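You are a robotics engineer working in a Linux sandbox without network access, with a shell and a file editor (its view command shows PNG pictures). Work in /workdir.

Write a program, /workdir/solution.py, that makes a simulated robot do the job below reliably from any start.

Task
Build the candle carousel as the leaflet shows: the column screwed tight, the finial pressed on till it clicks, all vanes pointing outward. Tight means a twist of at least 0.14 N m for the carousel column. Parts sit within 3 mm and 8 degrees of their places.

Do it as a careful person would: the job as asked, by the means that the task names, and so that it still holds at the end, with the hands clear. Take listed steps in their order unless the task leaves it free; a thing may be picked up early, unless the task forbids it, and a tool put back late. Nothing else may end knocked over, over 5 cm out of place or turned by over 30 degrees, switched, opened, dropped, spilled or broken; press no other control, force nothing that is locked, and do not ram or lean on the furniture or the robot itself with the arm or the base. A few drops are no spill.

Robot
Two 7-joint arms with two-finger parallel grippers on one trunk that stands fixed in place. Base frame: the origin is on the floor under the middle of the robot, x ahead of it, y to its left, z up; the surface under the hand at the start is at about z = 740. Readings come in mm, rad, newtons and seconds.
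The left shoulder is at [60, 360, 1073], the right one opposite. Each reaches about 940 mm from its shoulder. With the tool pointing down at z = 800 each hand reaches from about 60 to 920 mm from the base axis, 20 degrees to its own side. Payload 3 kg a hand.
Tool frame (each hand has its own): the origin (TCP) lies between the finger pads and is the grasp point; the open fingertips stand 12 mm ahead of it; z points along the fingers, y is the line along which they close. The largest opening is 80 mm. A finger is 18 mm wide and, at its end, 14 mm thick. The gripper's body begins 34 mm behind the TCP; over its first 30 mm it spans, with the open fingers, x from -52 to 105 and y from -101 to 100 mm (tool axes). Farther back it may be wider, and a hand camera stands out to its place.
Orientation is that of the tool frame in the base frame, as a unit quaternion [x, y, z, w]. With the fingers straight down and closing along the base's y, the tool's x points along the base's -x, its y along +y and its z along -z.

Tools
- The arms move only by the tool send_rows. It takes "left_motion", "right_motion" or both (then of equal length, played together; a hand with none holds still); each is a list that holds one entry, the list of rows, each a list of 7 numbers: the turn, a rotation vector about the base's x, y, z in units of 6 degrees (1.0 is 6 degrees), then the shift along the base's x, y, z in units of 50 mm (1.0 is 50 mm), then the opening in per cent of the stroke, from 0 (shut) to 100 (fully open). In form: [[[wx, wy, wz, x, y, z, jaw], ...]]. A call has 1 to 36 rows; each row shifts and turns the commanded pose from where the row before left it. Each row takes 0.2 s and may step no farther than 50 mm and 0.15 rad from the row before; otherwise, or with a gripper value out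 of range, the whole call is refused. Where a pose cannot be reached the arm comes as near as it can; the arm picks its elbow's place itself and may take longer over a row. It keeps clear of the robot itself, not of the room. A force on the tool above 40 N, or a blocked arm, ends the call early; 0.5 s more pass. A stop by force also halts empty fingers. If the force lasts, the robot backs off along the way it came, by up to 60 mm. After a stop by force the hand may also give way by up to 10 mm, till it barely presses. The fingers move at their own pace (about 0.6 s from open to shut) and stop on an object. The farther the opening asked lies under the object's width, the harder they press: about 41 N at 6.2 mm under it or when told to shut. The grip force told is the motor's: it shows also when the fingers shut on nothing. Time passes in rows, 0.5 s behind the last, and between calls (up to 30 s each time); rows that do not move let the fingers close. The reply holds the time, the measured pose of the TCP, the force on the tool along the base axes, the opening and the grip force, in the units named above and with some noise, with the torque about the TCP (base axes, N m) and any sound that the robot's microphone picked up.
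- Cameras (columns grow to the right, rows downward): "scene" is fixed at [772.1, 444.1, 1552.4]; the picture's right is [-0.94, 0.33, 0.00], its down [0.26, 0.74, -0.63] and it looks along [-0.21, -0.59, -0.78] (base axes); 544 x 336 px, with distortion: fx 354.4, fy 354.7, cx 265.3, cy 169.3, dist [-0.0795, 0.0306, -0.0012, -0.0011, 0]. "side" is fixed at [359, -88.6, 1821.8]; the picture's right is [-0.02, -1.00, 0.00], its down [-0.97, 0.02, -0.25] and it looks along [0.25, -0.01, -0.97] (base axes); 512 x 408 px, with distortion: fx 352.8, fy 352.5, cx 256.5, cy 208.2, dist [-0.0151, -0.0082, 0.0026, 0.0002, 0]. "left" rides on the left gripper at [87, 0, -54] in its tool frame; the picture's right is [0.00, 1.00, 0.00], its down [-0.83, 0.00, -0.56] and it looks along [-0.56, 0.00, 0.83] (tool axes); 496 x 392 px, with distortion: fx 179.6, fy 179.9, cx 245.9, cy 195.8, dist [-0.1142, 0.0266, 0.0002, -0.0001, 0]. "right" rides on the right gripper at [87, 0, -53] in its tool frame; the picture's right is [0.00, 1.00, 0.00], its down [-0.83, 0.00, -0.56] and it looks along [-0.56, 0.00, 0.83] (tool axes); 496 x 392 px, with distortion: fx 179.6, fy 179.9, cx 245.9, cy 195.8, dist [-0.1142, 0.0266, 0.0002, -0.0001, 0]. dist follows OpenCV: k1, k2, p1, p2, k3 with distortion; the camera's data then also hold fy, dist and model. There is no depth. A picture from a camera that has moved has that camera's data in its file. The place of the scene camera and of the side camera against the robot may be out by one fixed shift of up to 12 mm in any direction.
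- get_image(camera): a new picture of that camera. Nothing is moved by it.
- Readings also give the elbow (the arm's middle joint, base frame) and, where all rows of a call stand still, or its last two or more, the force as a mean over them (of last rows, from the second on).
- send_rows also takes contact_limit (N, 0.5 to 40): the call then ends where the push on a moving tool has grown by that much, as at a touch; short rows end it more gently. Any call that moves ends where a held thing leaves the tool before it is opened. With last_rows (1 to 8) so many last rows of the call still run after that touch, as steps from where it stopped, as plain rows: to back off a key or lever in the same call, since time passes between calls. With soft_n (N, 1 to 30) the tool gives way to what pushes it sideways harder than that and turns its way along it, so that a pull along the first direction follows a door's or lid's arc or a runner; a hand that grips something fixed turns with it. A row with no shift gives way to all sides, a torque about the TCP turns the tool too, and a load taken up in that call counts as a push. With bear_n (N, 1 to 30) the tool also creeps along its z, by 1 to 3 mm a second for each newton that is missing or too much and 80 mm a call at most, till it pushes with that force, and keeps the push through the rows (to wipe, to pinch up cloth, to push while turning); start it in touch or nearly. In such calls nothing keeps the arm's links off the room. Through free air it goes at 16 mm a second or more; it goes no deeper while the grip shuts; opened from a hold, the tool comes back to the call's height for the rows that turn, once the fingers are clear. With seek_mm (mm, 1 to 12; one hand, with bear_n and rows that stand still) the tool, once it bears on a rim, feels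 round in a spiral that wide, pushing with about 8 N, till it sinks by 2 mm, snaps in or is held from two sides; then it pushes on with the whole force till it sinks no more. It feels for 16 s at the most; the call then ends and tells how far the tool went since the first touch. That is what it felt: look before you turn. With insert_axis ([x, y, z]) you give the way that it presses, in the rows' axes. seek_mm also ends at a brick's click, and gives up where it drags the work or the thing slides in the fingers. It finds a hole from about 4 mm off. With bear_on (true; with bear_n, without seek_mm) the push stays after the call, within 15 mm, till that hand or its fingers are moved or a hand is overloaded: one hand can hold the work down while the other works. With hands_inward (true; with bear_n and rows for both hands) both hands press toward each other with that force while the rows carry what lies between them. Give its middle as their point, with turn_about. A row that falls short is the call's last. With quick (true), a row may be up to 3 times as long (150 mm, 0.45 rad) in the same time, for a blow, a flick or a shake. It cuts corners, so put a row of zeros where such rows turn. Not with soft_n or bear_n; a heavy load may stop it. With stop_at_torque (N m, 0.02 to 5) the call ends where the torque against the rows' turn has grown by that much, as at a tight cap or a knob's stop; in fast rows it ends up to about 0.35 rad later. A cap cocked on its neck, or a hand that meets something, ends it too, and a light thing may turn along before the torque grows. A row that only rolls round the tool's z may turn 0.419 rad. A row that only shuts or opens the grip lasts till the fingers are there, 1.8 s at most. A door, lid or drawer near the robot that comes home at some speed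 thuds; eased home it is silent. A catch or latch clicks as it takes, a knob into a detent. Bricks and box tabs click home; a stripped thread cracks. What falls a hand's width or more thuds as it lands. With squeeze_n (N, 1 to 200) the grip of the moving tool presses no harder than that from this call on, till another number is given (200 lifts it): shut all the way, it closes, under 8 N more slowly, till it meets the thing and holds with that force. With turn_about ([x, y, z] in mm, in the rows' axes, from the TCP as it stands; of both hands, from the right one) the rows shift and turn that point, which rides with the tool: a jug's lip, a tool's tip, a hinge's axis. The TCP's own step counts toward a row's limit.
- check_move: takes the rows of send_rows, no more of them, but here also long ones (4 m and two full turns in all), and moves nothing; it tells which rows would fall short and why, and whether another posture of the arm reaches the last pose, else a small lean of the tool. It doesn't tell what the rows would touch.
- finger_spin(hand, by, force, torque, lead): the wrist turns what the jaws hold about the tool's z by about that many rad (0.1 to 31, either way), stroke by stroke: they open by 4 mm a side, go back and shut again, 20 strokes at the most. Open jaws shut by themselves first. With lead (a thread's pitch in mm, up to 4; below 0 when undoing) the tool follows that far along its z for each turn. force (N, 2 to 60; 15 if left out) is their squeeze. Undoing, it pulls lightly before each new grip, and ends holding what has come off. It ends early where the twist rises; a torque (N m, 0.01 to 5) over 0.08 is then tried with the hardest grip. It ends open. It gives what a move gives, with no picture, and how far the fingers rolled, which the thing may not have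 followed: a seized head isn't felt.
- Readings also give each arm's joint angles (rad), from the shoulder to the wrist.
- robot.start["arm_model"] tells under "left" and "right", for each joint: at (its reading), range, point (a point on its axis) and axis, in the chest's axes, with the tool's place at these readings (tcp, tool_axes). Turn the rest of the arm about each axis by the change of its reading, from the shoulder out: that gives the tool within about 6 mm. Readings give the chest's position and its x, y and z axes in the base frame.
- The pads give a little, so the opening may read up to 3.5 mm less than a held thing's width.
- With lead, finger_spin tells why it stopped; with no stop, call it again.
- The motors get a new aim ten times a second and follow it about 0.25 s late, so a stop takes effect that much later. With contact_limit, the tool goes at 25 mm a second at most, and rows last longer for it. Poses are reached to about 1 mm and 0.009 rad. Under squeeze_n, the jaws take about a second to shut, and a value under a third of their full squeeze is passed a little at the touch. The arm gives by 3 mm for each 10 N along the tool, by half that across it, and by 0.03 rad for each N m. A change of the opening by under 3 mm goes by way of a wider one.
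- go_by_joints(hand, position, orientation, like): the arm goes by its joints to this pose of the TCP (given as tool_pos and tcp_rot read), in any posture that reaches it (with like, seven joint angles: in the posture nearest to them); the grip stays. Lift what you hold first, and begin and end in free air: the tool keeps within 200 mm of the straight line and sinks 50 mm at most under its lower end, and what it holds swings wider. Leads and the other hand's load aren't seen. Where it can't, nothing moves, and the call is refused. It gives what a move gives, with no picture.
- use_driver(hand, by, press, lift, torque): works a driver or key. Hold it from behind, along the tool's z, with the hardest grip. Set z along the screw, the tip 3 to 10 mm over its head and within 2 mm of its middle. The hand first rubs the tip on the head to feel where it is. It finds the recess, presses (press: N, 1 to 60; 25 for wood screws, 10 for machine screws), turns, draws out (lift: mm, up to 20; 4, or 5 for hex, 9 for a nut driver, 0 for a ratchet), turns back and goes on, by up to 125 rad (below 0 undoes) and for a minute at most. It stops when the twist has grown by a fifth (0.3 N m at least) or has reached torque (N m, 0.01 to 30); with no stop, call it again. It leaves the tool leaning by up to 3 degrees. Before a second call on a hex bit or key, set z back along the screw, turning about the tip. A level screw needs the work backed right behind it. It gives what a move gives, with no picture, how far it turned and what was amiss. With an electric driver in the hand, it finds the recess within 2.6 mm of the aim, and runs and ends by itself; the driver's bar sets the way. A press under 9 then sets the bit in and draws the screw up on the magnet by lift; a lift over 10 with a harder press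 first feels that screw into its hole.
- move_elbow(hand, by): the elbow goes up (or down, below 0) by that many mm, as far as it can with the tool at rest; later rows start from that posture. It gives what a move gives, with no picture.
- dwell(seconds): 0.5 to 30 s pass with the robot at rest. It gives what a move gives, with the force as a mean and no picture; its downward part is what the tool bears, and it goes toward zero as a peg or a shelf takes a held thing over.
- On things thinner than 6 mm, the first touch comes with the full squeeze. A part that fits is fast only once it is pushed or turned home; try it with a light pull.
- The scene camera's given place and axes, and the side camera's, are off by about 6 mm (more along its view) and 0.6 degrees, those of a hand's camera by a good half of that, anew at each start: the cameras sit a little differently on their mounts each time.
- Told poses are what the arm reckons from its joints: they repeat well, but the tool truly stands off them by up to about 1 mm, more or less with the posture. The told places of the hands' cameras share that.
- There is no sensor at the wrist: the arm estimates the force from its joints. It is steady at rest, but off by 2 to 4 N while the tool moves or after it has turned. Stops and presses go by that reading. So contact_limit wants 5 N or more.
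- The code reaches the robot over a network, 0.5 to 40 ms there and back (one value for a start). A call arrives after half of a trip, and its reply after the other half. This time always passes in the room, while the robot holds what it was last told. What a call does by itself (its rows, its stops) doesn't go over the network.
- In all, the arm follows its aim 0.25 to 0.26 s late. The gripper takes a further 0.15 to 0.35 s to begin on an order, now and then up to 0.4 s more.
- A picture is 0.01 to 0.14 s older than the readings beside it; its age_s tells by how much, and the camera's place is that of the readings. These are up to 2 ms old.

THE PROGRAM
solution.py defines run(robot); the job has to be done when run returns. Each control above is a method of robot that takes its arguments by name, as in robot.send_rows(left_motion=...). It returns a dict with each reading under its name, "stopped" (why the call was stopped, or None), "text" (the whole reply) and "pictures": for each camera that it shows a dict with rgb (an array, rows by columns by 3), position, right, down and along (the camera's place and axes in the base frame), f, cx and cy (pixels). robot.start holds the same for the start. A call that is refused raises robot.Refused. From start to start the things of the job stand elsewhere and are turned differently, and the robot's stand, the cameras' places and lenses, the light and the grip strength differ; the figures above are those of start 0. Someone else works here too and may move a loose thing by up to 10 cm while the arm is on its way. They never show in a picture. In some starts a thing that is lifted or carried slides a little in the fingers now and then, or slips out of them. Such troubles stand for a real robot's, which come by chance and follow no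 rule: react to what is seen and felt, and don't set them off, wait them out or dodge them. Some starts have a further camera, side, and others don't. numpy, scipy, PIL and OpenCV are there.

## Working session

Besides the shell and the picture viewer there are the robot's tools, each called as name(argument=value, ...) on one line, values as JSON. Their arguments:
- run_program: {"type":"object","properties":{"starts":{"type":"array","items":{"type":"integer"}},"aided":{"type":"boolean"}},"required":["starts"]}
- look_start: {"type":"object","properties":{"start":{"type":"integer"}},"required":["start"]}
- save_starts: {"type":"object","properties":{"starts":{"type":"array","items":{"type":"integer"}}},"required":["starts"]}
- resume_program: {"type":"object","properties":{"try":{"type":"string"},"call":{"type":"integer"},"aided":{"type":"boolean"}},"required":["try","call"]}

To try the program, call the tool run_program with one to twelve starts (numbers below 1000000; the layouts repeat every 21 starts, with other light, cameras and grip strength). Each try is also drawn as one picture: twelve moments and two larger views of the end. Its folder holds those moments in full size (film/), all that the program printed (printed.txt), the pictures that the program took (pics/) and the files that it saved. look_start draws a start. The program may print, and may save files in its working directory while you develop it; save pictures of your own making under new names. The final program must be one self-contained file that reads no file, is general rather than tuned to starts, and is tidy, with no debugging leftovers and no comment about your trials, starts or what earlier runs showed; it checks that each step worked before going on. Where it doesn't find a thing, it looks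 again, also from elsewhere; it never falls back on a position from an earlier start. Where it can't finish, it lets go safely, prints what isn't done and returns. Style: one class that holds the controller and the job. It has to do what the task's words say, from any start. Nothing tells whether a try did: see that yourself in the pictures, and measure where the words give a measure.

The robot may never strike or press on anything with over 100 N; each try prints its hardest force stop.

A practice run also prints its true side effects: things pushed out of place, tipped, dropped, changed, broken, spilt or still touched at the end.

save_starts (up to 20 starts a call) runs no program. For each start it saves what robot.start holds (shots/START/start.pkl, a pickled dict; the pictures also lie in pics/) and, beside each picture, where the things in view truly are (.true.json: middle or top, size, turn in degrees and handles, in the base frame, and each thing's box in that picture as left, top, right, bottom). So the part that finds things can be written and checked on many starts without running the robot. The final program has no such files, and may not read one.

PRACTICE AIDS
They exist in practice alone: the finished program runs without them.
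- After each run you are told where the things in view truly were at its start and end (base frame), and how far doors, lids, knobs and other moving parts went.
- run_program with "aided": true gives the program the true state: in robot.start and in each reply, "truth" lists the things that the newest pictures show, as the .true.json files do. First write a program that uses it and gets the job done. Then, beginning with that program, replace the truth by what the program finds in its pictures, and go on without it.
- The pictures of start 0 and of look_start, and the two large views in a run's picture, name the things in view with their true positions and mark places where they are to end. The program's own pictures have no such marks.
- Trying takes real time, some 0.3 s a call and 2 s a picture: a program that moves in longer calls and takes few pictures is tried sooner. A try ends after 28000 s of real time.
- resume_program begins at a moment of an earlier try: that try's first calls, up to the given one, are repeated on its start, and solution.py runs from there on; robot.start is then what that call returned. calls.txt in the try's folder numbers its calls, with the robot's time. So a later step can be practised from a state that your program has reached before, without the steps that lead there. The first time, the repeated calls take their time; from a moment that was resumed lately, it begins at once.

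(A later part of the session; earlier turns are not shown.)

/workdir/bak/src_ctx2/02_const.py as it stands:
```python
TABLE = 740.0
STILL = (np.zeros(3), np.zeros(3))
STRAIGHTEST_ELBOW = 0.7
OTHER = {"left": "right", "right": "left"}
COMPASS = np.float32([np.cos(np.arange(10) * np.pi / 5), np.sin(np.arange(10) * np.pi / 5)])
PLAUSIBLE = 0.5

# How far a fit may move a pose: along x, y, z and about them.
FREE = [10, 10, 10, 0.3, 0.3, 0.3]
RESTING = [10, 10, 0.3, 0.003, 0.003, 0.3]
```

```bash
cd /workdir; ls; wc -l src/*
```

```text
__pycache__
bak
build.sh
c1.py
cal.pkl
core.py
dev.py
dev2.py
e1.py
e10.py
e11.py
e12.py
e2.py
e3.py
e4.py
e5.py
e6.py
e7.py
e8.py
e9.py
lib_truth.py
m1.py
m2.py
m3.py
m4.py
m5.py
m6.py
m7.py
m8.py
mk.py
mont.py
off.py
pics
runs
shots
show.py
solution.py
src
start0
t1.py
t2.py
t3.py
t4.py
t4s.sh
t5.py
t6.py
v
vlib.py
xh.py
xlib.py
   17 src/00_head.py
   30 src/02_const.py
   74 src/05_math.py
  196 src/06_shapes.py
   87 src/07_optics.py
  154 src/10_motion.py
  325 src/20_vision.py
  130 src/30_plan.py
  172 src/40_find.py
  158 src/50_handle.py
  240 src/60_job.py
    4 src/90_run.py
 1587 total
```

```bash
cd /workdir; cat src/00_head.py src/02_const.py src/05_math.py src/06_shapes.py
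```

```text
"""Build the candle carousel: holders, tealights, column, hub, finial, six vanes.

Lengths are in mm and angles in rad. A pose is a 4 x 4 matrix in the base frame.
"""
import itertools
from types import SimpleNamespace as Record

import cv2
import numpy as np
from scipy.optimize import least_squares
from scipy.spatial import ConvexHull, KDTree
from scipy.spatial.transform import Rotation

X, Y, Z = np.eye(3)
HANDS = ("left", "right")
deg = np.radians


TABLE = 740.0
STILL = (np.zeros(3), np.zeros(3))
STRAIGHTEST_ELBOW = 0.6
REACH = 825.0
OTHER = {"left": "right", "right": "left"}
COMPASS = np.float32([np.cos(np.arange(10) * np.pi / 5), np.sin(np.arange(10) * np.pi / 5)])
PLAUSIBLE, SURE = 0.5, 0.7

# How far a fit may move a pose: along x, y, z and about them.
FREE = [10, 10, 10, 0.3, 0.3, 0.3]
RESTING = [10, 10, 0.1, 0.002, 0.002, 0.3]
ROCKING = [10, 10, 0.3, 0.02, 0.02, 0.3]

# Views of the table: hand, the camera's x and y, and the way that it looks.
NEAR_VIEWS = [("left", 450, 130, 0), ("left", 600, 420, -60),
              ("right", 450, -620, 0), ("right", 450, -370, 0), ("right", 450, -120, 0)]
FAR_VIEWS = [("right", 680, -60, -60), ("right", 700, -560, 45)]
PARKING = {"left": (400, 500, 1080), "right": (400, -580, 1080)}

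# For each part: how far above its seat it first can touch, where the hand stops, the tolerance of that, and the push.
SEATS = {"holder": Record(entry=4, stop=0, tolerance=2.2, force=6),
         "tealight": Record(entry=11, stop=3, tolerance=3.5, force=6),
         "column": Record(entry=12, stop=5.5, tolerance=3, force=6),
         "hub": Record(entry=24, stop=0, tolerance=3, force=6),
         "finial": Record(entry=8, stop=0, tolerance=2.5, force=18),
         "vane": Record(entry=12, stop=-1.5, tolerance=3, force=6)}
PROBES = [(0, 0), (1.5, 0), (-1.5, 0), (0, 1.2), (0, -1.2), (3, 0), (-3, 0)]
TIGHT = 0.25
SETBACKS = 25

def unit(v):
    v = np.asarray(v, float)
    return v / np.maximum(np.linalg.norm(v, axis=-1, keepdims=True), 1e-12)


def norm(v):
    return np.linalg.norm(v, axis=-1)


def wrap(angle, period=2 * np.pi):
    return (angle + period / 2) % period - period / 2


def turn(vector):
    """The pose that only turns, by a rotation vector."""
    pose = np.eye(4)
    pose[:3, :3] = cv2.Rodrigues(np.asarray(vector, float))[0]
    return pose


def shift(*vector):
    """The pose that only shifts."""
    pose = np.eye(4)
    pose[:3, 3] = np.ravel(vector)
    return pose


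def frame(origin, z, y):
    """The pose at origin with the given z axis and its y axis as near to y as may be."""
    z = unit(z)
    x = unit(np.cross(y, z))
    pose = shift(origin)
    pose[:3, :3] = np.c_[x, np.cross(z, x), z]
    return pose


def inverse(pose):
    back = np.eye(4)
    back[:3, :3] = pose[:3, :3].T
    back[:3, 3] = -pose[:3, :3].T @ pose[:3, 3]
    return back


def apply(pose, points):
    return np.asarray(points, float) @ pose[:3, :3].T + pose[:3, 3]


def difference(start, end):
    """The shift and the rotation vector, in the base axes, that lead from start to end."""
    return end[:3, 3] - start[:3, 3], Rotation.from_matrix(end[:3, :3] @ start[:3, :3].T).as_rotvec()


def fingers_down(point, yaw=0.0, pitch=0.0):
    """A tool pose with the camera looking towards yaw; pitch swings the fingers the same way."""
    return shift(point) @ turn(Z * yaw) @ turn(Y * (np.pi - pitch))


def heading(vector):
    return np.arctan2(vector[1], vector[0])


def bearing(yaw):
    return np.array([np.cos(yaw), np.sin(yaw), 0.0])


def viewpoint(place, distance, yaw, elevation):
    """The tool pose whose camera looks at a place from that far away."""
    tool = fingers_down(np.zeros(3), yaw, deg(55.75) - elevation)
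    return shift(place - apply(tool @ CAMERA_MOUNT, distance * Z)) @ tool


def without(things, *some):
    return [thing for thing in things if all(thing is not one for one in some)]


# ---------------------------------------------------------------------- shapes

def box(x, y, z):
    return np.array(list(itertools.product(x, y, z)), float)


def lathe(*profile, sides=36):
    """The corners of a turned solid, from its (radius, height) pairs."""
    return np.array([radius * bearing(yaw) + height * Z for radius, height in profile
                     for yaw in np.arange(sides) * 2 * np.pi / sides])


def thin(points, spacing):
    """One point for each cell of a grid."""
    return points[np.unique(np.round(points / spacing), axis=0, return_index=True)[1]]


def along(start, end, step):
    count = max(1, int(norm(end - start) / step))
    return start + (end - start) * ((np.arange(count) + 0.5) / count)[:, None]


def solid(corners, step=2.5):
    """A convex solid: its planes, points on its skin, and edges as (point, tangent, two normals)."""
    hull = ConvexHull(corners)
    normals, edges, skin = hull.equations[:, :3], [], [corners]
    for face, (triangle, neighbours) in enumerate(zip(hull.simplices, hull.neighbors)):
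        for k, neighbour in enumerate(neighbours):
            start, end = corners[np.delete(triangle, k)]
            if neighbour > face and normals[face] @ normals[neighbour] < 0.9999:
                edges += [(point, unit(end - start), normals[face], normals[neighbour])
                          for point in along(start, end, step)]
        a, b, c = corners[triangle]
        skin += [along(point, c, step) for point in along(a, b, step)]
    edges = np.array(edges)
    middle = (corners.min(0) + corners.max(0)) / 2
    return Record(corners=corners, planes=thin(hull.equations, 1e-3), edges=edges, middle=middle,
                  radius=norm(corners - middle).max(), skin=thin(np.vstack([edges[:, 0], *skin]), 1.4 * step))


def engraving(corners, step=2.0):
    """The edges of an opening in a face that looks up."""
    return np.array([(point, unit(end - start), Z, Z) for start, end in zip(corners, np.roll(corners, 1, 0))
                     for point in along(start, end, step)])


def grasps(role, tip, approach, closing, width, play=8, spins=1, sides=(1,), leans=(0,), rolls=(0,), cost=0.0):
    """Ways to hold a thing, as tool poses in its frame, with the fingertips as deep as tip."""
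    return [Record(role=role, width=width, opening=width + 2 * play, family=(role, cost, side, lean, roll, *approach),
                   square=roll == 0, cost=cost + abs(lean) / 15 + abs(roll) / 10,
                   pose=turn(Z * spin * 2 * np.pi / spins) @ frame(tip, approach, side * np.array(closing))
                   @ shift(10 * np.sin(deg(lean)), 0, -9 * abs(np.sin(deg(lean))))
                   @ turn(Y * deg(lean)) @ turn(X * deg(roll)) @ shift(0, 0, -12))
            for spin, side, lean, roll in itertools.product(range(spins), sides, leans, rolls)]


def from_above(depth, width, play=8):
    return grasps("top", depth * Z, -Z, Y, width, play, spins=24, leans=(0, -7, 7, -14, 14, -22, 22, -32, 32))


def from_beside(height, width):
    return grasps("side", (-width / 2 + 2, 0, height), -X, Y, width, spins=24, sides=(1, -1), leans=(0, -20, 20), cost=2)


def vane_grasps():
    """By the post's top, by the blade's tip, and three ways for a vane that lies on its side."""
    found = grasps("top", 26.5 * Z, -Z, Y, 12, play=7, leans=(0, 10, 20, 30, -10, -20, -30), rolls=(0, -15, 15, -30, 30))
    found += grasps("top, turned", 26.5 * Z, -Z, -Y, 12, leans=(0, 15, 30, -15, -30), rolls=(0, -15, 15, -30, 30), cost=1)
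    found += grasps("blade", apply(BLADE, 44 * X), -X, BLADE[:3, 2], 2, play=8, sides=(1, -1))
    leans, rolls = (0, -10, 10, -20, 20, -32, 32, -45, 45), (0, -15, 15, -30, 30)
    for rest in VANE_RESTS[:2]:
        down = -rest[2, :3]
        for depth, cost in ((5.5, 0), (3, 1)):
            for role, middle, closing, width, play, extra in (("ends", 20, Z, 40, 7, 0), ("ends", 20, Z, 40, 3, 1),
                                                              ("neck", 40, X, 14, 5, 2), ("tenon", 3, X, 10, 5, 2)):
                found += grasps(role, middle * Z + depth * down, down, closing, width, play, sides=(1, -1),
                                leans=leans, rolls=rolls, cost=cost + extra)
    return found


def shape(name, tint, solids, tinted=None, marks=(), fold=0, rests=(np.eye(4),), holds=(), squeeze=25):
    """A kind of thing. It looks the same fold times in a turn about its z (0: always)."""
    tinted = range(len(solids)) if tinted is None else tinted
    groups = [part.edges for part in solids] + list(marks)
    owner = np.concatenate([np.full(len(edges), i) for i, edges in enumerate(groups)])
    corners = np.vstack([part.corners for part in solids])
    coloured = np.vstack([solids[i].corners for i in tinted])
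    size = norm(np.ptp(coloured, axis=0))
    return Record(name=name, tint=tint, solids=solids, edges=np.concatenate(groups), owner=owner,
                  tinted=np.isin(owner, tinted), corners=corners, core=spread(coloured, 26), size=size,
                  middle=(coloured.min(0) + coloured.max(0)) / 2, fold=fold, rests=rests,
                  grasps=holds, squeeze=squeeze, skin=np.vstack([part.skin for part in solids]))


def spread(points, count):
    """So many of the points, as far from each other as may be."""
    chosen, gap = [], norm(points - points.mean(0))
    for _ in range(min(count, len(points))):
        chosen.append(points[np.argmax(gap)])
        gap = norm(points[:, None] - np.array(chosen)).min(1)
    return np.array(chosen)


BASE_TOP = 24.0
RECESSES = [turn(Z * deg(120 * k)) @ shift(58, 0, BASE_TOP - 4) for k in range(3)]
SLOTS = [turn(Z * deg(60 * k)) @ shift(32, 0, 2) for k in range(6)]
BLADE = shift(0, 0, 24) @ turn(X * deg(35))
BLADE_OUTLINE = (6, 3.7), (51.1, 15), (55.2, 15.8), (59.3, 15), (64.8, 8.4), (68, 2.7)

VANE_RESTS = [shift(0, 0, 7) @ turn(Y * deg(-7)) @ turn(X * deg(90 * side)) for side in (-1, 1)] + [shift(0, 0, 5)]

BASE = shape("base", "brown", [solid(lathe((92, 0), (92, BASE_TOP), sides=96), 5),
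                               solid(lathe((4, BASE_TOP), (4, 36), sides=8))],
             tinted=[0], marks=[engraving(apply(place, lathe((23, 4)))) for place in RECESSES], fold=3)
HOLDER = shape("holder", "red", [solid(lathe((22, 0), (22, 13)))], marks=[engraving(lathe((20, 13)))],
               holds=from_above(5, 44))
TEALIGHT = shape("tealight", "white", [solid(lathe((19, 0), (19, 15))), solid(lathe((18.9, 14.9), (18.9, 15)))],
                 tinted=[1], holds=from_above(8, 38))
COLUMN = shape("column", "pale", [solid(lathe(*profile, sides=20)) for profile in (
    [(18, 0), (19, 7), (16.8, 15), (11, 22)], [(11, 22), (11, 82)],
    [(11, 82), (13.7, 85), (13.7, 113), (7, 119)], [(2.9, 119), (2.9, 141)])], tinted=[0, 1, 2],
               holds=from_above(98, 27) + from_beside(98, 27), squeeze=200)
HUB = shape("hub", "pale", [solid(lathe((42.5, 0), (42.5, 14), sides=60)), solid(lathe((9, 14), (9, 36), sides=20)),
                            solid(lathe((3, 36), (3, 44), sides=10))],
            marks=[engraving(apply(place, box([-5.4, 5.4], [-3.9, 3.9], [12])[[0, 1, 3, 2]])) for place in SLOTS],
            fold=6, holds=from_above(20, 18), squeeze=35)
FINIAL = shape("finial", "red", [solid(lathe((9, 0), (9, 10), sides=20)),
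                                 solid(lathe((9, 10), (10.5, 12.6), (9.6, 21), (7, 27.6), (1, 37), sides=20))],
               holds=from_above(7, 21) + from_beside(17, 21), squeeze=200)
VANE = shape("vane", "blue", [solid(box([-5, 5], [-3.5, 3.5], [0, 12]), 2), solid(box([-7, 7], [-6, 6], [12, 40]), 2),
                              solid(apply(BLADE, np.vstack([box([x], [-y, y], [-1, 1]) for x, y in BLADE_OUTLINE])), 2)],
             fold=1, rests=VANE_RESTS, holds=vane_grasps(), squeeze=30)
RACK = shape("rack", "pale", [solid(box([-100, 100], [-70, 70], [0, 17]), 5)], fold=2)

FINISHED = shape("carousel", "blue", [solid(lathe((104, 145), (104, 185)), 8), solid(lathe((20, 0), (12, 215)), 5),
                                      solid(lathe((80, 0), (80, 42)), 5)])

SHEET = shift(0, 0, 4) @ turn(Y * deg(-60))
LEAFLET = shape("leaflet", "white", [solid(np.vstack([apply(SHEET, box([0, 302], [-211, 211], [0])),
                                                      box([-2, 220], [-211, 211], [0])]), 8)], fold=1)
WALL = box([190], np.arange(-800, 800, 20), np.arange(0, 500, 20))
PRINTS = apply(SHEET, box([29, 116, 214], [-133, 0, 135], [0]))

CAMERA_MOUNT = shift(86.65, 0, -53.55) @ turn(Z * deg(90)) @ turn(X * deg(-34.25))


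def gripper(opening):
    """The hand as boxes (low corner, high corner) in the tool frame; the camera's come last."""
    boxes = []
    for side in (-1, 1):
        boxes.append([[-9, side * opening / 2, -10], [9, side * (opening / 2 + 14), 12]])
        boxes.append([[-10.5, side * (opening / 2 + 2), -34], [10.5, side * (opening / 2 + 27), -10]])
    boxes += [[[-31, -102, -100], [31, 102, -34]], [[-53, -40, -100], [-30, 40, -36]],
              [[-50, -50, -200], [50, 50, -100]],
              [[30, -12, -105], [75, 12, -55]], [[64, -20, -80], [106, 20, -34]]]
    return np.sort(boxes, axis=1)


def gripper_skin(opening):
    return np.vstack([box(*(np.linspace(low, high, int((high - low) / 9) + 2) for low, high in part.T))
                      for part in gripper(opening)])


def gaps(tool, opening, points, load=None, floor=TABLE):
    """The room left round the fingers and the load, and round the hand's body; the floor counts only when touched."""
    boxes = gripper(opening)
    if load is not None:
        boxes = np.concatenate([boxes, load])
    local = apply(inverse(tool), points[norm(points - apply(tool, -50 * Z)) < 220])
    room = np.maximum(boxes[:, None, 0] - local, local - boxes[:, None, 1]).max(2).min(1, initial=99)
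    room[4:9] -= 3
    height = tool[2, 3] + np.sum(np.min(boxes * tool[2, :3], 1), 1) - floor - 0.7
    height[4:9] -= 4
    room = np.where(height < 0, np.minimum(room, height), room)
    return np.delete(room, np.s_[4:9]).min(), room[4:9].min()


def fitting(kind, hold, width, role):
    """The plain grasps of a role that leave room for a hand which has this hold already."""
    other = apply(hold, gripper_skin(width + 14))
    return [grasp for grasp in kind.grasps if grasp.role == role and grasp.cost == 0
            and min(gaps(grasp.pose, grasp.opening, other, floor=-np.inf)) > 3]


def stands_in_hand(hold):
    """Whether a vane is held by its post's top so that the hand will clear the finial and the other vanes."""
    lean = np.arctan2(-hold[0, 2], -hold[2, 2])
    return deg(-5) < lean < deg(24) and hold[1, 1] > 0.99 and 36.5 < hold[2, 3] < 45 and abs(hold[0, 3]) < 5


def apart(kind, one, other):
    """How far two poses of a thing differ, a turn that doesn't show left aside."""
    points = kind.core if kind.fold == 1 else np.array([kind.middle - Z * kind.size / 2, kind.middle + Z * kind.size / 2])
    return norm(apply(one, points) - apply(other, points)).max()
```

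```bash
cd /workdir; cat src/07_optics.py src/10_motion.py src/30_plan.py
```

```text
# ---------------------------------------------------------------------- optics

def project(view, points):
    """The pixels of points in the base frame; what the lens can't show goes far outside."""
    local = (points - view.pose[:3, 3]) @ view.pose[:3, :3]
    depth = np.maximum(local[..., 2], 1.0)
    x, y = local[..., 0] / depth, local[..., 1] / depth
    k1, k2, p1, p2, k3 = view.dist
    r2 = np.minimum(x * x + y * y, 6.0)
    radial = 1 + r2 * (k1 + r2 * (k2 + r2 * k3))
    return np.stack([x * radial + 2 * p1 * x * y + p2 * (r2 + 2 * x * x),
                     y * radial + 2 * p2 * x * y + p1 * (r2 + 2 * y * y)], -1) * view.focal + view.centre


def onto_level(view, pixels, height):
    """Where the rays through the pixels meet a level plane."""
    lens = np.array([[view.focal[0], 0, view.centre[0]], [0, view.focal[1], view.centre[1]], [0, 0, 1]])
    flat = cv2.undistortPoints(np.float32(pixels)[:, None], lens, np.array(view.dist))[:, 0]
    rays = np.c_[flat, np.ones(len(flat))] @ view.pose[:3, :3].T
    return view.pose[:3, 3] + rays * ((height - view.pose[2, 3]) / np.minimum(rays[:, 2:], -1e-3))


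def sample(image, pixels, outside=0.0, method=cv2.INTER_LINEAR):
    flat = np.float32(np.clip(pixels, -99, 9999)).reshape(-1, 2)
    padded = np.resize(flat, (len(flat) // 1000 + 1, 1000, 2))
    values = cv2.remap(image, padded, None, method, borderValue=(outside,) * 3)
    return values.reshape(-1, *image.shape[2:])[:len(flat)].reshape(*pixels.shape[:-1], *image.shape[2:])


def ramp(value, low, high):
    return np.clip((value - low) / (high - low), 0, 1).astype(np.float32)


def tints(rgb):
    """How far each pixel has each colour, judged against the grey of the table."""
    log = np.log(cv2.GaussianBlur(rgb, (0, 0), 0.6) + 0.025)
    chroma = log[..., :2] - log[..., 1:]
    some = chroma[:320:4, ::4].reshape(-1, 2)
    grey = np.array([0.1, 0.09])
    for tolerance in (0.25, 0.15, 0.08, 0.08):
        grey = np.median(np.vstack([grey, some[norm(some - grey) < tolerance]]), axis=0)
    a, b = np.moveaxis(chroma - grey, -1, 0)
    light = log.mean(2)
    neutral = 1 - ramp(np.hypot(a, b), 0.12, 0.2)
    weight = neutral * (np.arange(len(rgb)) < 320)[:, None]
    for _ in range(3):
        total, count = (cv2.GaussianBlur(cv2.resize(layer, None, fx=0.125, fy=0.125, interpolation=cv2.INTER_AREA), (0, 0), 6)
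                        for layer in (weight * light, weight))
        glow = light - cv2.resize(total / (count + 1e-9), light.shape[::-1])
        weight = weight * (1.02 - ramp(np.abs(glow), 0.1, 0.25))
    return {"blue": ramp(0.15 * ramp(-glow, 0.4, 1.0) - b, 0.08, 0.28), "red": ramp(a - 2 * np.abs(b), 0.1, 0.35),
            "pale": ramp(b, 0.09, 0.2) * ramp(b - 1.2 * a, -0.05, 0.05) * ramp(a, -0.05, 0.02),
            "brown": ramp(np.minimum(a, 1.5 * b), 0.06, 0.16) * ramp(1.6 * a - b, -0.05, 0.1),
            "white": neutral * ramp(glow, 0.06, 0.22), "table": neutral * ramp(glow, -1.2, -0.8)}


def screened(eye, points, part, grow):
    """Which points a convex solid hides from the eye; all in the solid's frame."""
    rays = points - eye
    nearest = np.clip(rays @ (part.middle - eye) / np.sum(rays * rays, 1), 0, 1)
    hidden = norm(eye + nearest[:, None] * rays - part.middle) < part.radius + grow
    if hidden.any():
        height = part.planes[:, :3] @ eye + part.planes[:, 3] - grow
        slope = rays[hidden] @ part.planes[:, :3].T
        crossing = -height / np.where(np.abs(slope) < 1e-9, 1e-9, slope)
        enter, leave = np.where(slope < 0, crossing, 0).max(1), np.where(slope >= 0, crossing, 1).min(1)
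        hidden[hidden] = np.maximum(enter, 0) < np.minimum(leave, 1)
    return hidden


def strongest_edges(view, pixels, normals, reach, tint, outline):
    """Search along the normals: the offset of the best edge, and its contrast."""
    steps = np.arange(-reach - 2, reach + 2.01, 0.25)
    path = pixels[:, None] + steps[:, None] * normals[:, None]
    sideways = (normals[:, ::-1] * [-1, 1])[:, None]
    profile = sum(sample(view.rgb, path + k * sideways, method=cv2.INTER_CUBIC) for k in (-1, 0, 1)) / 3
    slope = norm(profile[:, 6:] - profile[:, :-6])
    colour = sample(view.tints[tint], path)
    fading = np.where(outline[:, None], np.maximum(colour[:, :-16] - colour[:, 16:], 0), 0)
    rows = np.arange(len(pixels))
    best = np.argmax(slope[:, 5:-5] * (0.2 + fading), 1) + 5
    window = slope[rows[:, None], best[:, None] + np.arange(-5, 6)]
    window = np.maximum(window - 0.4 * window[:, 5:6], 0)
    offset = steps[3:-3][best] + 0.25 * (window @ np.arange(-5, 6)) / (window.sum(1) + 1e-9)
    return offset, slope[rows, best] / (profile.mean((1, 2)) + 0.05)


class Carousel:
    """The controller of both arms and the job that they do.

    A step that goes wrong raises RuntimeError; the job then frees the hands, looks again and goes on.
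    """

    def __init__(self, robot):
        self.robot = robot
        self.now = robot.start
        self.model = robot.start["arm_model"]
        self.aim = {hand: self.pose(hand) for hand in HANDS}
        self.jaw = {hand: 80.0 for hand in HANDS}
        self.camera = {hand: CAMERA_MOUNT for hand in HANDS}
        self.held = {hand: None for hand in HANDS}
        self.random = np.random.default_rng(0)
        self.sounds = ""
        self.things = []
        self.places = []
        self.clutter = np.zeros((0, 3))
        self.table = np.zeros((0, 3))
        self.base = Record(kind=BASE, thing=None, on=None)
        self.tight = False

    # ---------------------------------------------------------------- readings

    def pose(self, hand):
        pose = shift(self.now[hand + "_tool_pos"])
        pose[:3, :3] = Rotation.from_quat(self.now[hand + "_tcp_rot"]).as_matrix()
        return pose

    def joints(self, hand):
        return np.array(self.now[hand + "_joint angles"])

    def opening(self, hand):
        return self.now[hand + "_opening"]

    def twist(self, hand):
        """The torque on the tool about its own axis."""
        return self.now[hand + "_wrist_torque"] @ self.pose(hand)[:3, 2]

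    def call(self, control, **arguments):
        try:
            reply = getattr(self.robot, control)(**arguments)
        except self.robot.Refused as refusal:
            raise RuntimeError(f"{control} was refused: {refusal}") from refusal
        self.now = {**self.now, **reply}
        self.sounds += str(reply.get("heard") or "")
        for hand, thing in self.held.items():
            if thing:
                thing.pose = self.pose(hand) @ inverse(thing.hold)
        return reply

    def move(self, control, hand, reached, /, **arguments):
        """Make a call that moves a hand; returns whether it ended at the touch or twist that was asked for."""
        stopped = self.call(control, **arguments)["stopped"]
        self.aim[hand] = self.pose(hand) if stopped else reached
        if stopped and "left the tool" in stopped and self.held[hand]:
            raise RuntimeError(f"the {self.lose(hand).kind.name} slipped out")
        if stopped and "asked" not in stopped:
            raise RuntimeError(f"the {hand} hand was stopped: {stopped}")
        return bool(stopped)

    # -------------------------------------------------------------- kinematics

    def forward(self, hand, joints):
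        """The tool pose, and a point on each joint's axis with that axis."""
        model = self.model[hand]
        pose = shift(self.now["chest position"])
        points, axes = np.empty((7, 3)), np.empty((7, 3))
        for i, (point, axis, at) in enumerate(zip(model["point"], model["axis"], model["at"])):
            points[i], axes[i] = apply(pose, point), pose[:3, :3] @ axis
            step = turn(np.multiply(axis, joints[i] - at))
            step[:3, 3] = point - step[:3, :3] @ point
            pose = pose @ step
        tool = shift(model["tcp"])
        tool[:3, :3] = np.transpose(model["tool_axes"])
        return pose @ tool, points, axes

    def shoulder(self, hand):
        return np.add(self.now["chest position"], self.model[hand]["point"][0])

    def solve(self, hand, goal, seed, relax=False):
        """Joint angles near the seed that reach the goal, or None. With relax they shun their limits."""
        low, high = np.transpose(self.model[hand]["range"]) + [[0.1], [-0.1]]
        low[3] = STRAIGHTEST_ELBOW
        joints = np.clip(seed, low, high)
        for step in range(40):
            pose, points, axes = self.forward(hand, joints)
            move, rotation = difference(pose, goal)
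            error = np.r_[move / 400, rotation]
            easing = relax and step < 15
            if norm(error) < 1e-3 and not easing:
                return joints
            jacobian = np.c_[np.cross(axes, pose[:3, 3] - points) / 400, axes].T
            pseudo = jacobian.T @ np.linalg.inv(jacobian @ jacobian.T + 1e-3 * np.eye(6))
            change = pseudo @ error
            if easing:
                push = np.maximum(0, low + 0.4 - joints) - np.maximum(0, joints - high + 0.4)
                wish = push - 0.3 * joints * [0, 0, 1, 0, 0.3, 0, 0]
                change += wish - pseudo @ jacobian @ wish
            joints = np.clip(joints + change * min(1, 0.5 / np.abs(change).max()), low, high)
        return None

    def strain(self, hand, joints):
        """How awkward a posture is, and how far from the present one."""
        low, high = np.transpose(self.model[hand]["range"])
        low[3] = STRAIGHTEST_ELBOW - 0.25
        cramp = np.maximum(0, 0.5 - np.minimum(joints - low, high - joints))
        return 3 * cramp.sum() + 0.5 * abs(joints[2]) + 0.1 * abs(joints[4]) + 0.1 * np.abs(joints - self.joints(hand)).max()

    def postures(self, hand, goal):
        """Joint angles that reach the goal, the most comfortable first."""
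        offset = apply(goal, -200 * Z) - self.shoulder(hand)
        swing = heading(offset) * self.model[hand]["axis"][0][2]
        found = [self.solve(hand, goal, np.array([swing, 0.1, 0, 2.0, 0, 1.1, wrist]), relax=True) for wrist in (-2.4, 0.8)]
        return sorted((joints for joints in found if joints is not None), key=lambda joints: self.strain(hand, joints))

    # ------------------------------------------------------------------ motion

    def rows(self, hand, rows, **options):
        """Play rows of (rotation vector, shift) at the hand's present jaw order."""
        motion = [[*map(float, np.r_[rotation / deg(6), move / 50]), self.jaw[hand] / 0.8] for rotation, move in rows]
        reached = self.aim[hand].copy()
        for rotation, move in rows:
            reached[:3, :3] = turn(rotation)[:3, :3] @ reached[:3, :3]
            reached[:3, 3] += move
        return self.move("send_rows", hand, reached, **{hand + "_motion": [motion]}, **options)

    def line(self, hand, goal, speed=150, **options):
        """Move in a straight line; returns whether a touch ended the move."""
        move, rotation = difference(self.aim[hand], goal)
        count = int(max(1, np.ceil(norm(move) / (speed * 0.2)), np.ceil(norm(rotation) / 0.1)))
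        return any(self.rows(hand, [(rotation / count, move / count)] * min(36, count - first), **options)
                   for first in range(0, count, 36))

    def settle(self, hand, goal, speed=60):
        """Move in a straight line, and then take out what the arm stays off its goal."""
        self.line(hand, goal, speed)
        for _ in range(3):
            move, rotation = difference(self.pose(hand), goal)
            if norm(move[:2]) < 0.4 or norm(move) > 3:
                break
            self.rows(hand, [(0.7 * rotation, 0.7 * move)])
            self.aim[hand] = goal

    def grip(self, hand, opening, **options):
        self.jaw[hand] = float(opening)
        self.rows(hand, [STILL] * 3, **options)

    def swing(self, hand, goal, joints):
        self.move("go_by_joints", hand, goal, position=goal[:3, 3].tolist(), like=joints.tolist(),
                  orientation=Rotation.from_matrix(goal[:3, :3]).as_quat().tolist(), hand=hand)

    # ---------------------------------------------------------------- planning

    def obstacles(self, hand, *ignored, alone=False):
        """Points on all that a hand must keep off; the other hand is among them unless alone."""
        points = [apply(thing.pose, thing.kind.skin) for thing in without(self.things, self.held[hand], *ignored)]
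        points += [apply(leaflet.pose, WALL) for leaflet in self.loose(LEAFLET)]
        if not alone:
            points.append(apply(self.pose(OTHER[hand]), gripper_skin(self.opening(OTHER[hand]))))
        return np.vstack(points + [self.clutter])

    def load(self, hand):
        """What the hand holds, as boxes in the tool frame."""
        if not self.held[hand]:
            return None
        parts = [apply(inverse(self.held[hand].hold), part.corners) for part in self.held[hand].kind.solids]
        return np.array([[corners.min(0), corners.max(0)] for corners in parts])

    def arm_gap(self, hand, joints, points):
        """The room left round the forearm and the wrist."""
        tool, pivots, axes = self.forward(hand, joints)
        forearm = np.linspace(pivots[3], pivots[4], 7)[2:, None] + np.outer([-55, 0, 55], axes[5])
        centres = np.vstack([forearm.reshape(-1, 3), apply(tool, [-200 * Z, -235 * Z])])
        points = points[points[:, 2] > centres[:, 2].min() - 100]
        return min(norm(points[:, None] - centres).min(initial=200), centres[:, 2].min() - TABLE) - 58

    def choose(self, hand, options, points, further=None):
        """The best option whose tool pose the hand can reach from its hover without touching anything, or None.

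        further(option) gives what an option costs later on, or None where it leads nowhere.
        """
        def guess(option):
            return option.cost + 0.15 * norm(difference(self.aim[hand], option.tool)[1])

        near = [option for option in options if max(norm(apply(pose, -207 * Z) - self.shoulder(hand))
                                                    for pose in (option.tool, option.hover)) < REACH]
        best, successes = None, 0
        for cost, option in sorted(((guess(option), option) for option in near), key=lambda pair: pair[0]):
            if best and (cost + 0.3 > best.total or successes > 7):
                break
            fingers, body = np.min([gaps(pose, option.opening, points)
                                    for pose in np.linspace(option.tool, option.hover, 3)], 0)
            cost += 0.25 * max(0, 4 - fingers) + 0.08 * max(0, 15 - body)
            if min(fingers, body) < 0 or (best and cost + 0.3 > best.total):
                continue
            for joints in self.postures(hand, option.tool):
                hovering = self.solve(hand, option.hover, joints)
                if hovering is not None and min(self.arm_gap(hand, posture, points) for posture in (joints, hovering)) > 0:
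                    later = further(option) if further else 0
                    if later is not None:
                        total = cost + later + self.strain(hand, joints)
                        successes += 1
                        if not best or total < best.total:
                            best = Record(**vars(option), joints=hovering, total=total)
                    break
        return best

    def route(self, hand, goal, joints, floor):
        """The stops of the lowest clear way by the joints to a goal, or None. It crosses no lower than floor."""
        points, load = self.obstacles(hand), self.load(hand)
        ends = (self.aim[hand], self.joints(hand)), (goal, joints)

        def room(posture):
            tool = self.forward(hand, posture)[0]
            return tool[:3, 3], min(*gaps(tool, self.opening(hand), points, load, TABLE + 10),
                                    self.arm_gap(hand, posture, points))

        def clear(start, end):
            a, b = start[0][:3, 3], end[0][:3, 3]
            for posture in np.linspace(start[1], end[1], int(np.abs(end[1] - start[1]).max() / 0.05 + norm(b - a) / 20) + 2):
                point, gap = room(posture)
                aside = norm(np.linspace(a, b, 20) - point).min()
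                needed = min(14, *(spare - 1.5 + 0.15 * norm(point - place) for place, spare in tight))
                if gap < needed or aside > 170 or point[2] < min(a[2], b[2]) - 40:
                    return False
            return True

        def raised(pose, posture, height):
            if height < pose[2, 3] + 10:
                return []
            for inward in (0, 40, 100):
                higher = shift(inward * bearing(heading(self.shoulder(hand) - pose[:3, 3])) + (height - pose[2, 3]) * Z) @ pose
                solved = self.solve(hand, higher, posture)
                if solved is not None:
                    return [(higher, solved)]
            return []

        tight = [room(posture) for _, posture in ends]
        lowest = max(floor, min(pose[2, 3] for pose, _ in ends))
        for height in lowest + np.array([0, 30, 60, 100, 140, 180, 230, 290, 360]):
            first, second = (raised(*end, height) for end in ends)
            for vias in ([first + second] if floor else [first, second, first + second]):
                stops = [ends[0], *vias, ends[1]]
                if all(clear(*leg) for leg in zip(stops, stops[1:])):
                    return stops[1:]
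        return None

    def travel(self, hand, goal, joints, floor=0):
        if norm(goal[:3, 3] - self.aim[hand][:3, 3]) < 2 and np.abs(joints - self.joints(hand)).max() < 0.05:
            return
        stops = self.route(hand, goal, joints, floor)
        if stops is None and not self.is_parked(hand) and norm(goal[:3, 3] - PARKING[hand]) > 20:
            self.park(hand)
            stops = self.route(hand, goal, joints, floor)
        if stops is None:
            raise RuntimeError(f"the {hand} hand has no clear way")
        for stop in stops:
            self.swing(hand, *stop)

    def is_parked(self, hand):
        return norm(self.aim[hand][:3, 3] - PARKING[hand]) < 20

    def park(self, hand):
        if not self.is_parked(hand):
            goal = fingers_down(PARKING[hand])
            self.travel(hand, goal, self.postures(hand, goal)[0])

    def free_spots(self):
        """A few roomy places on the table that both hands reach, away from the carousel: (cost, point)."""
        spots = self.table[(self.table[:, 0] > 370) & (self.table[:, 0] < 720)]
        known = [apply(thing.pose, thing.kind.skin) for thing in without(self.things, *self.held.values())]
        room = KDTree(np.vstack(known + [self.clutter])[:, :2]).query(spots[:, :2])[0]
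        far = np.max([norm(spots[:, :2] - self.shoulder(hand)[:2]) for hand in HANDS], 0)
        costs = (np.maximum(0, 85 - room) / 15 + np.maximum(0, far - 660) / 60
                 + np.maximum(0, 290 - norm(spots - self.base.thing.pose[:3, 3])) / 60 + (room < 45) * 99)
        found = []
        while len(found) < 5 and costs.min() < 99:
            found.append((costs.min(), spots[np.argmin(costs)]))
            costs[norm(spots - found[-1][1]) < 70] = 99
        return found
```

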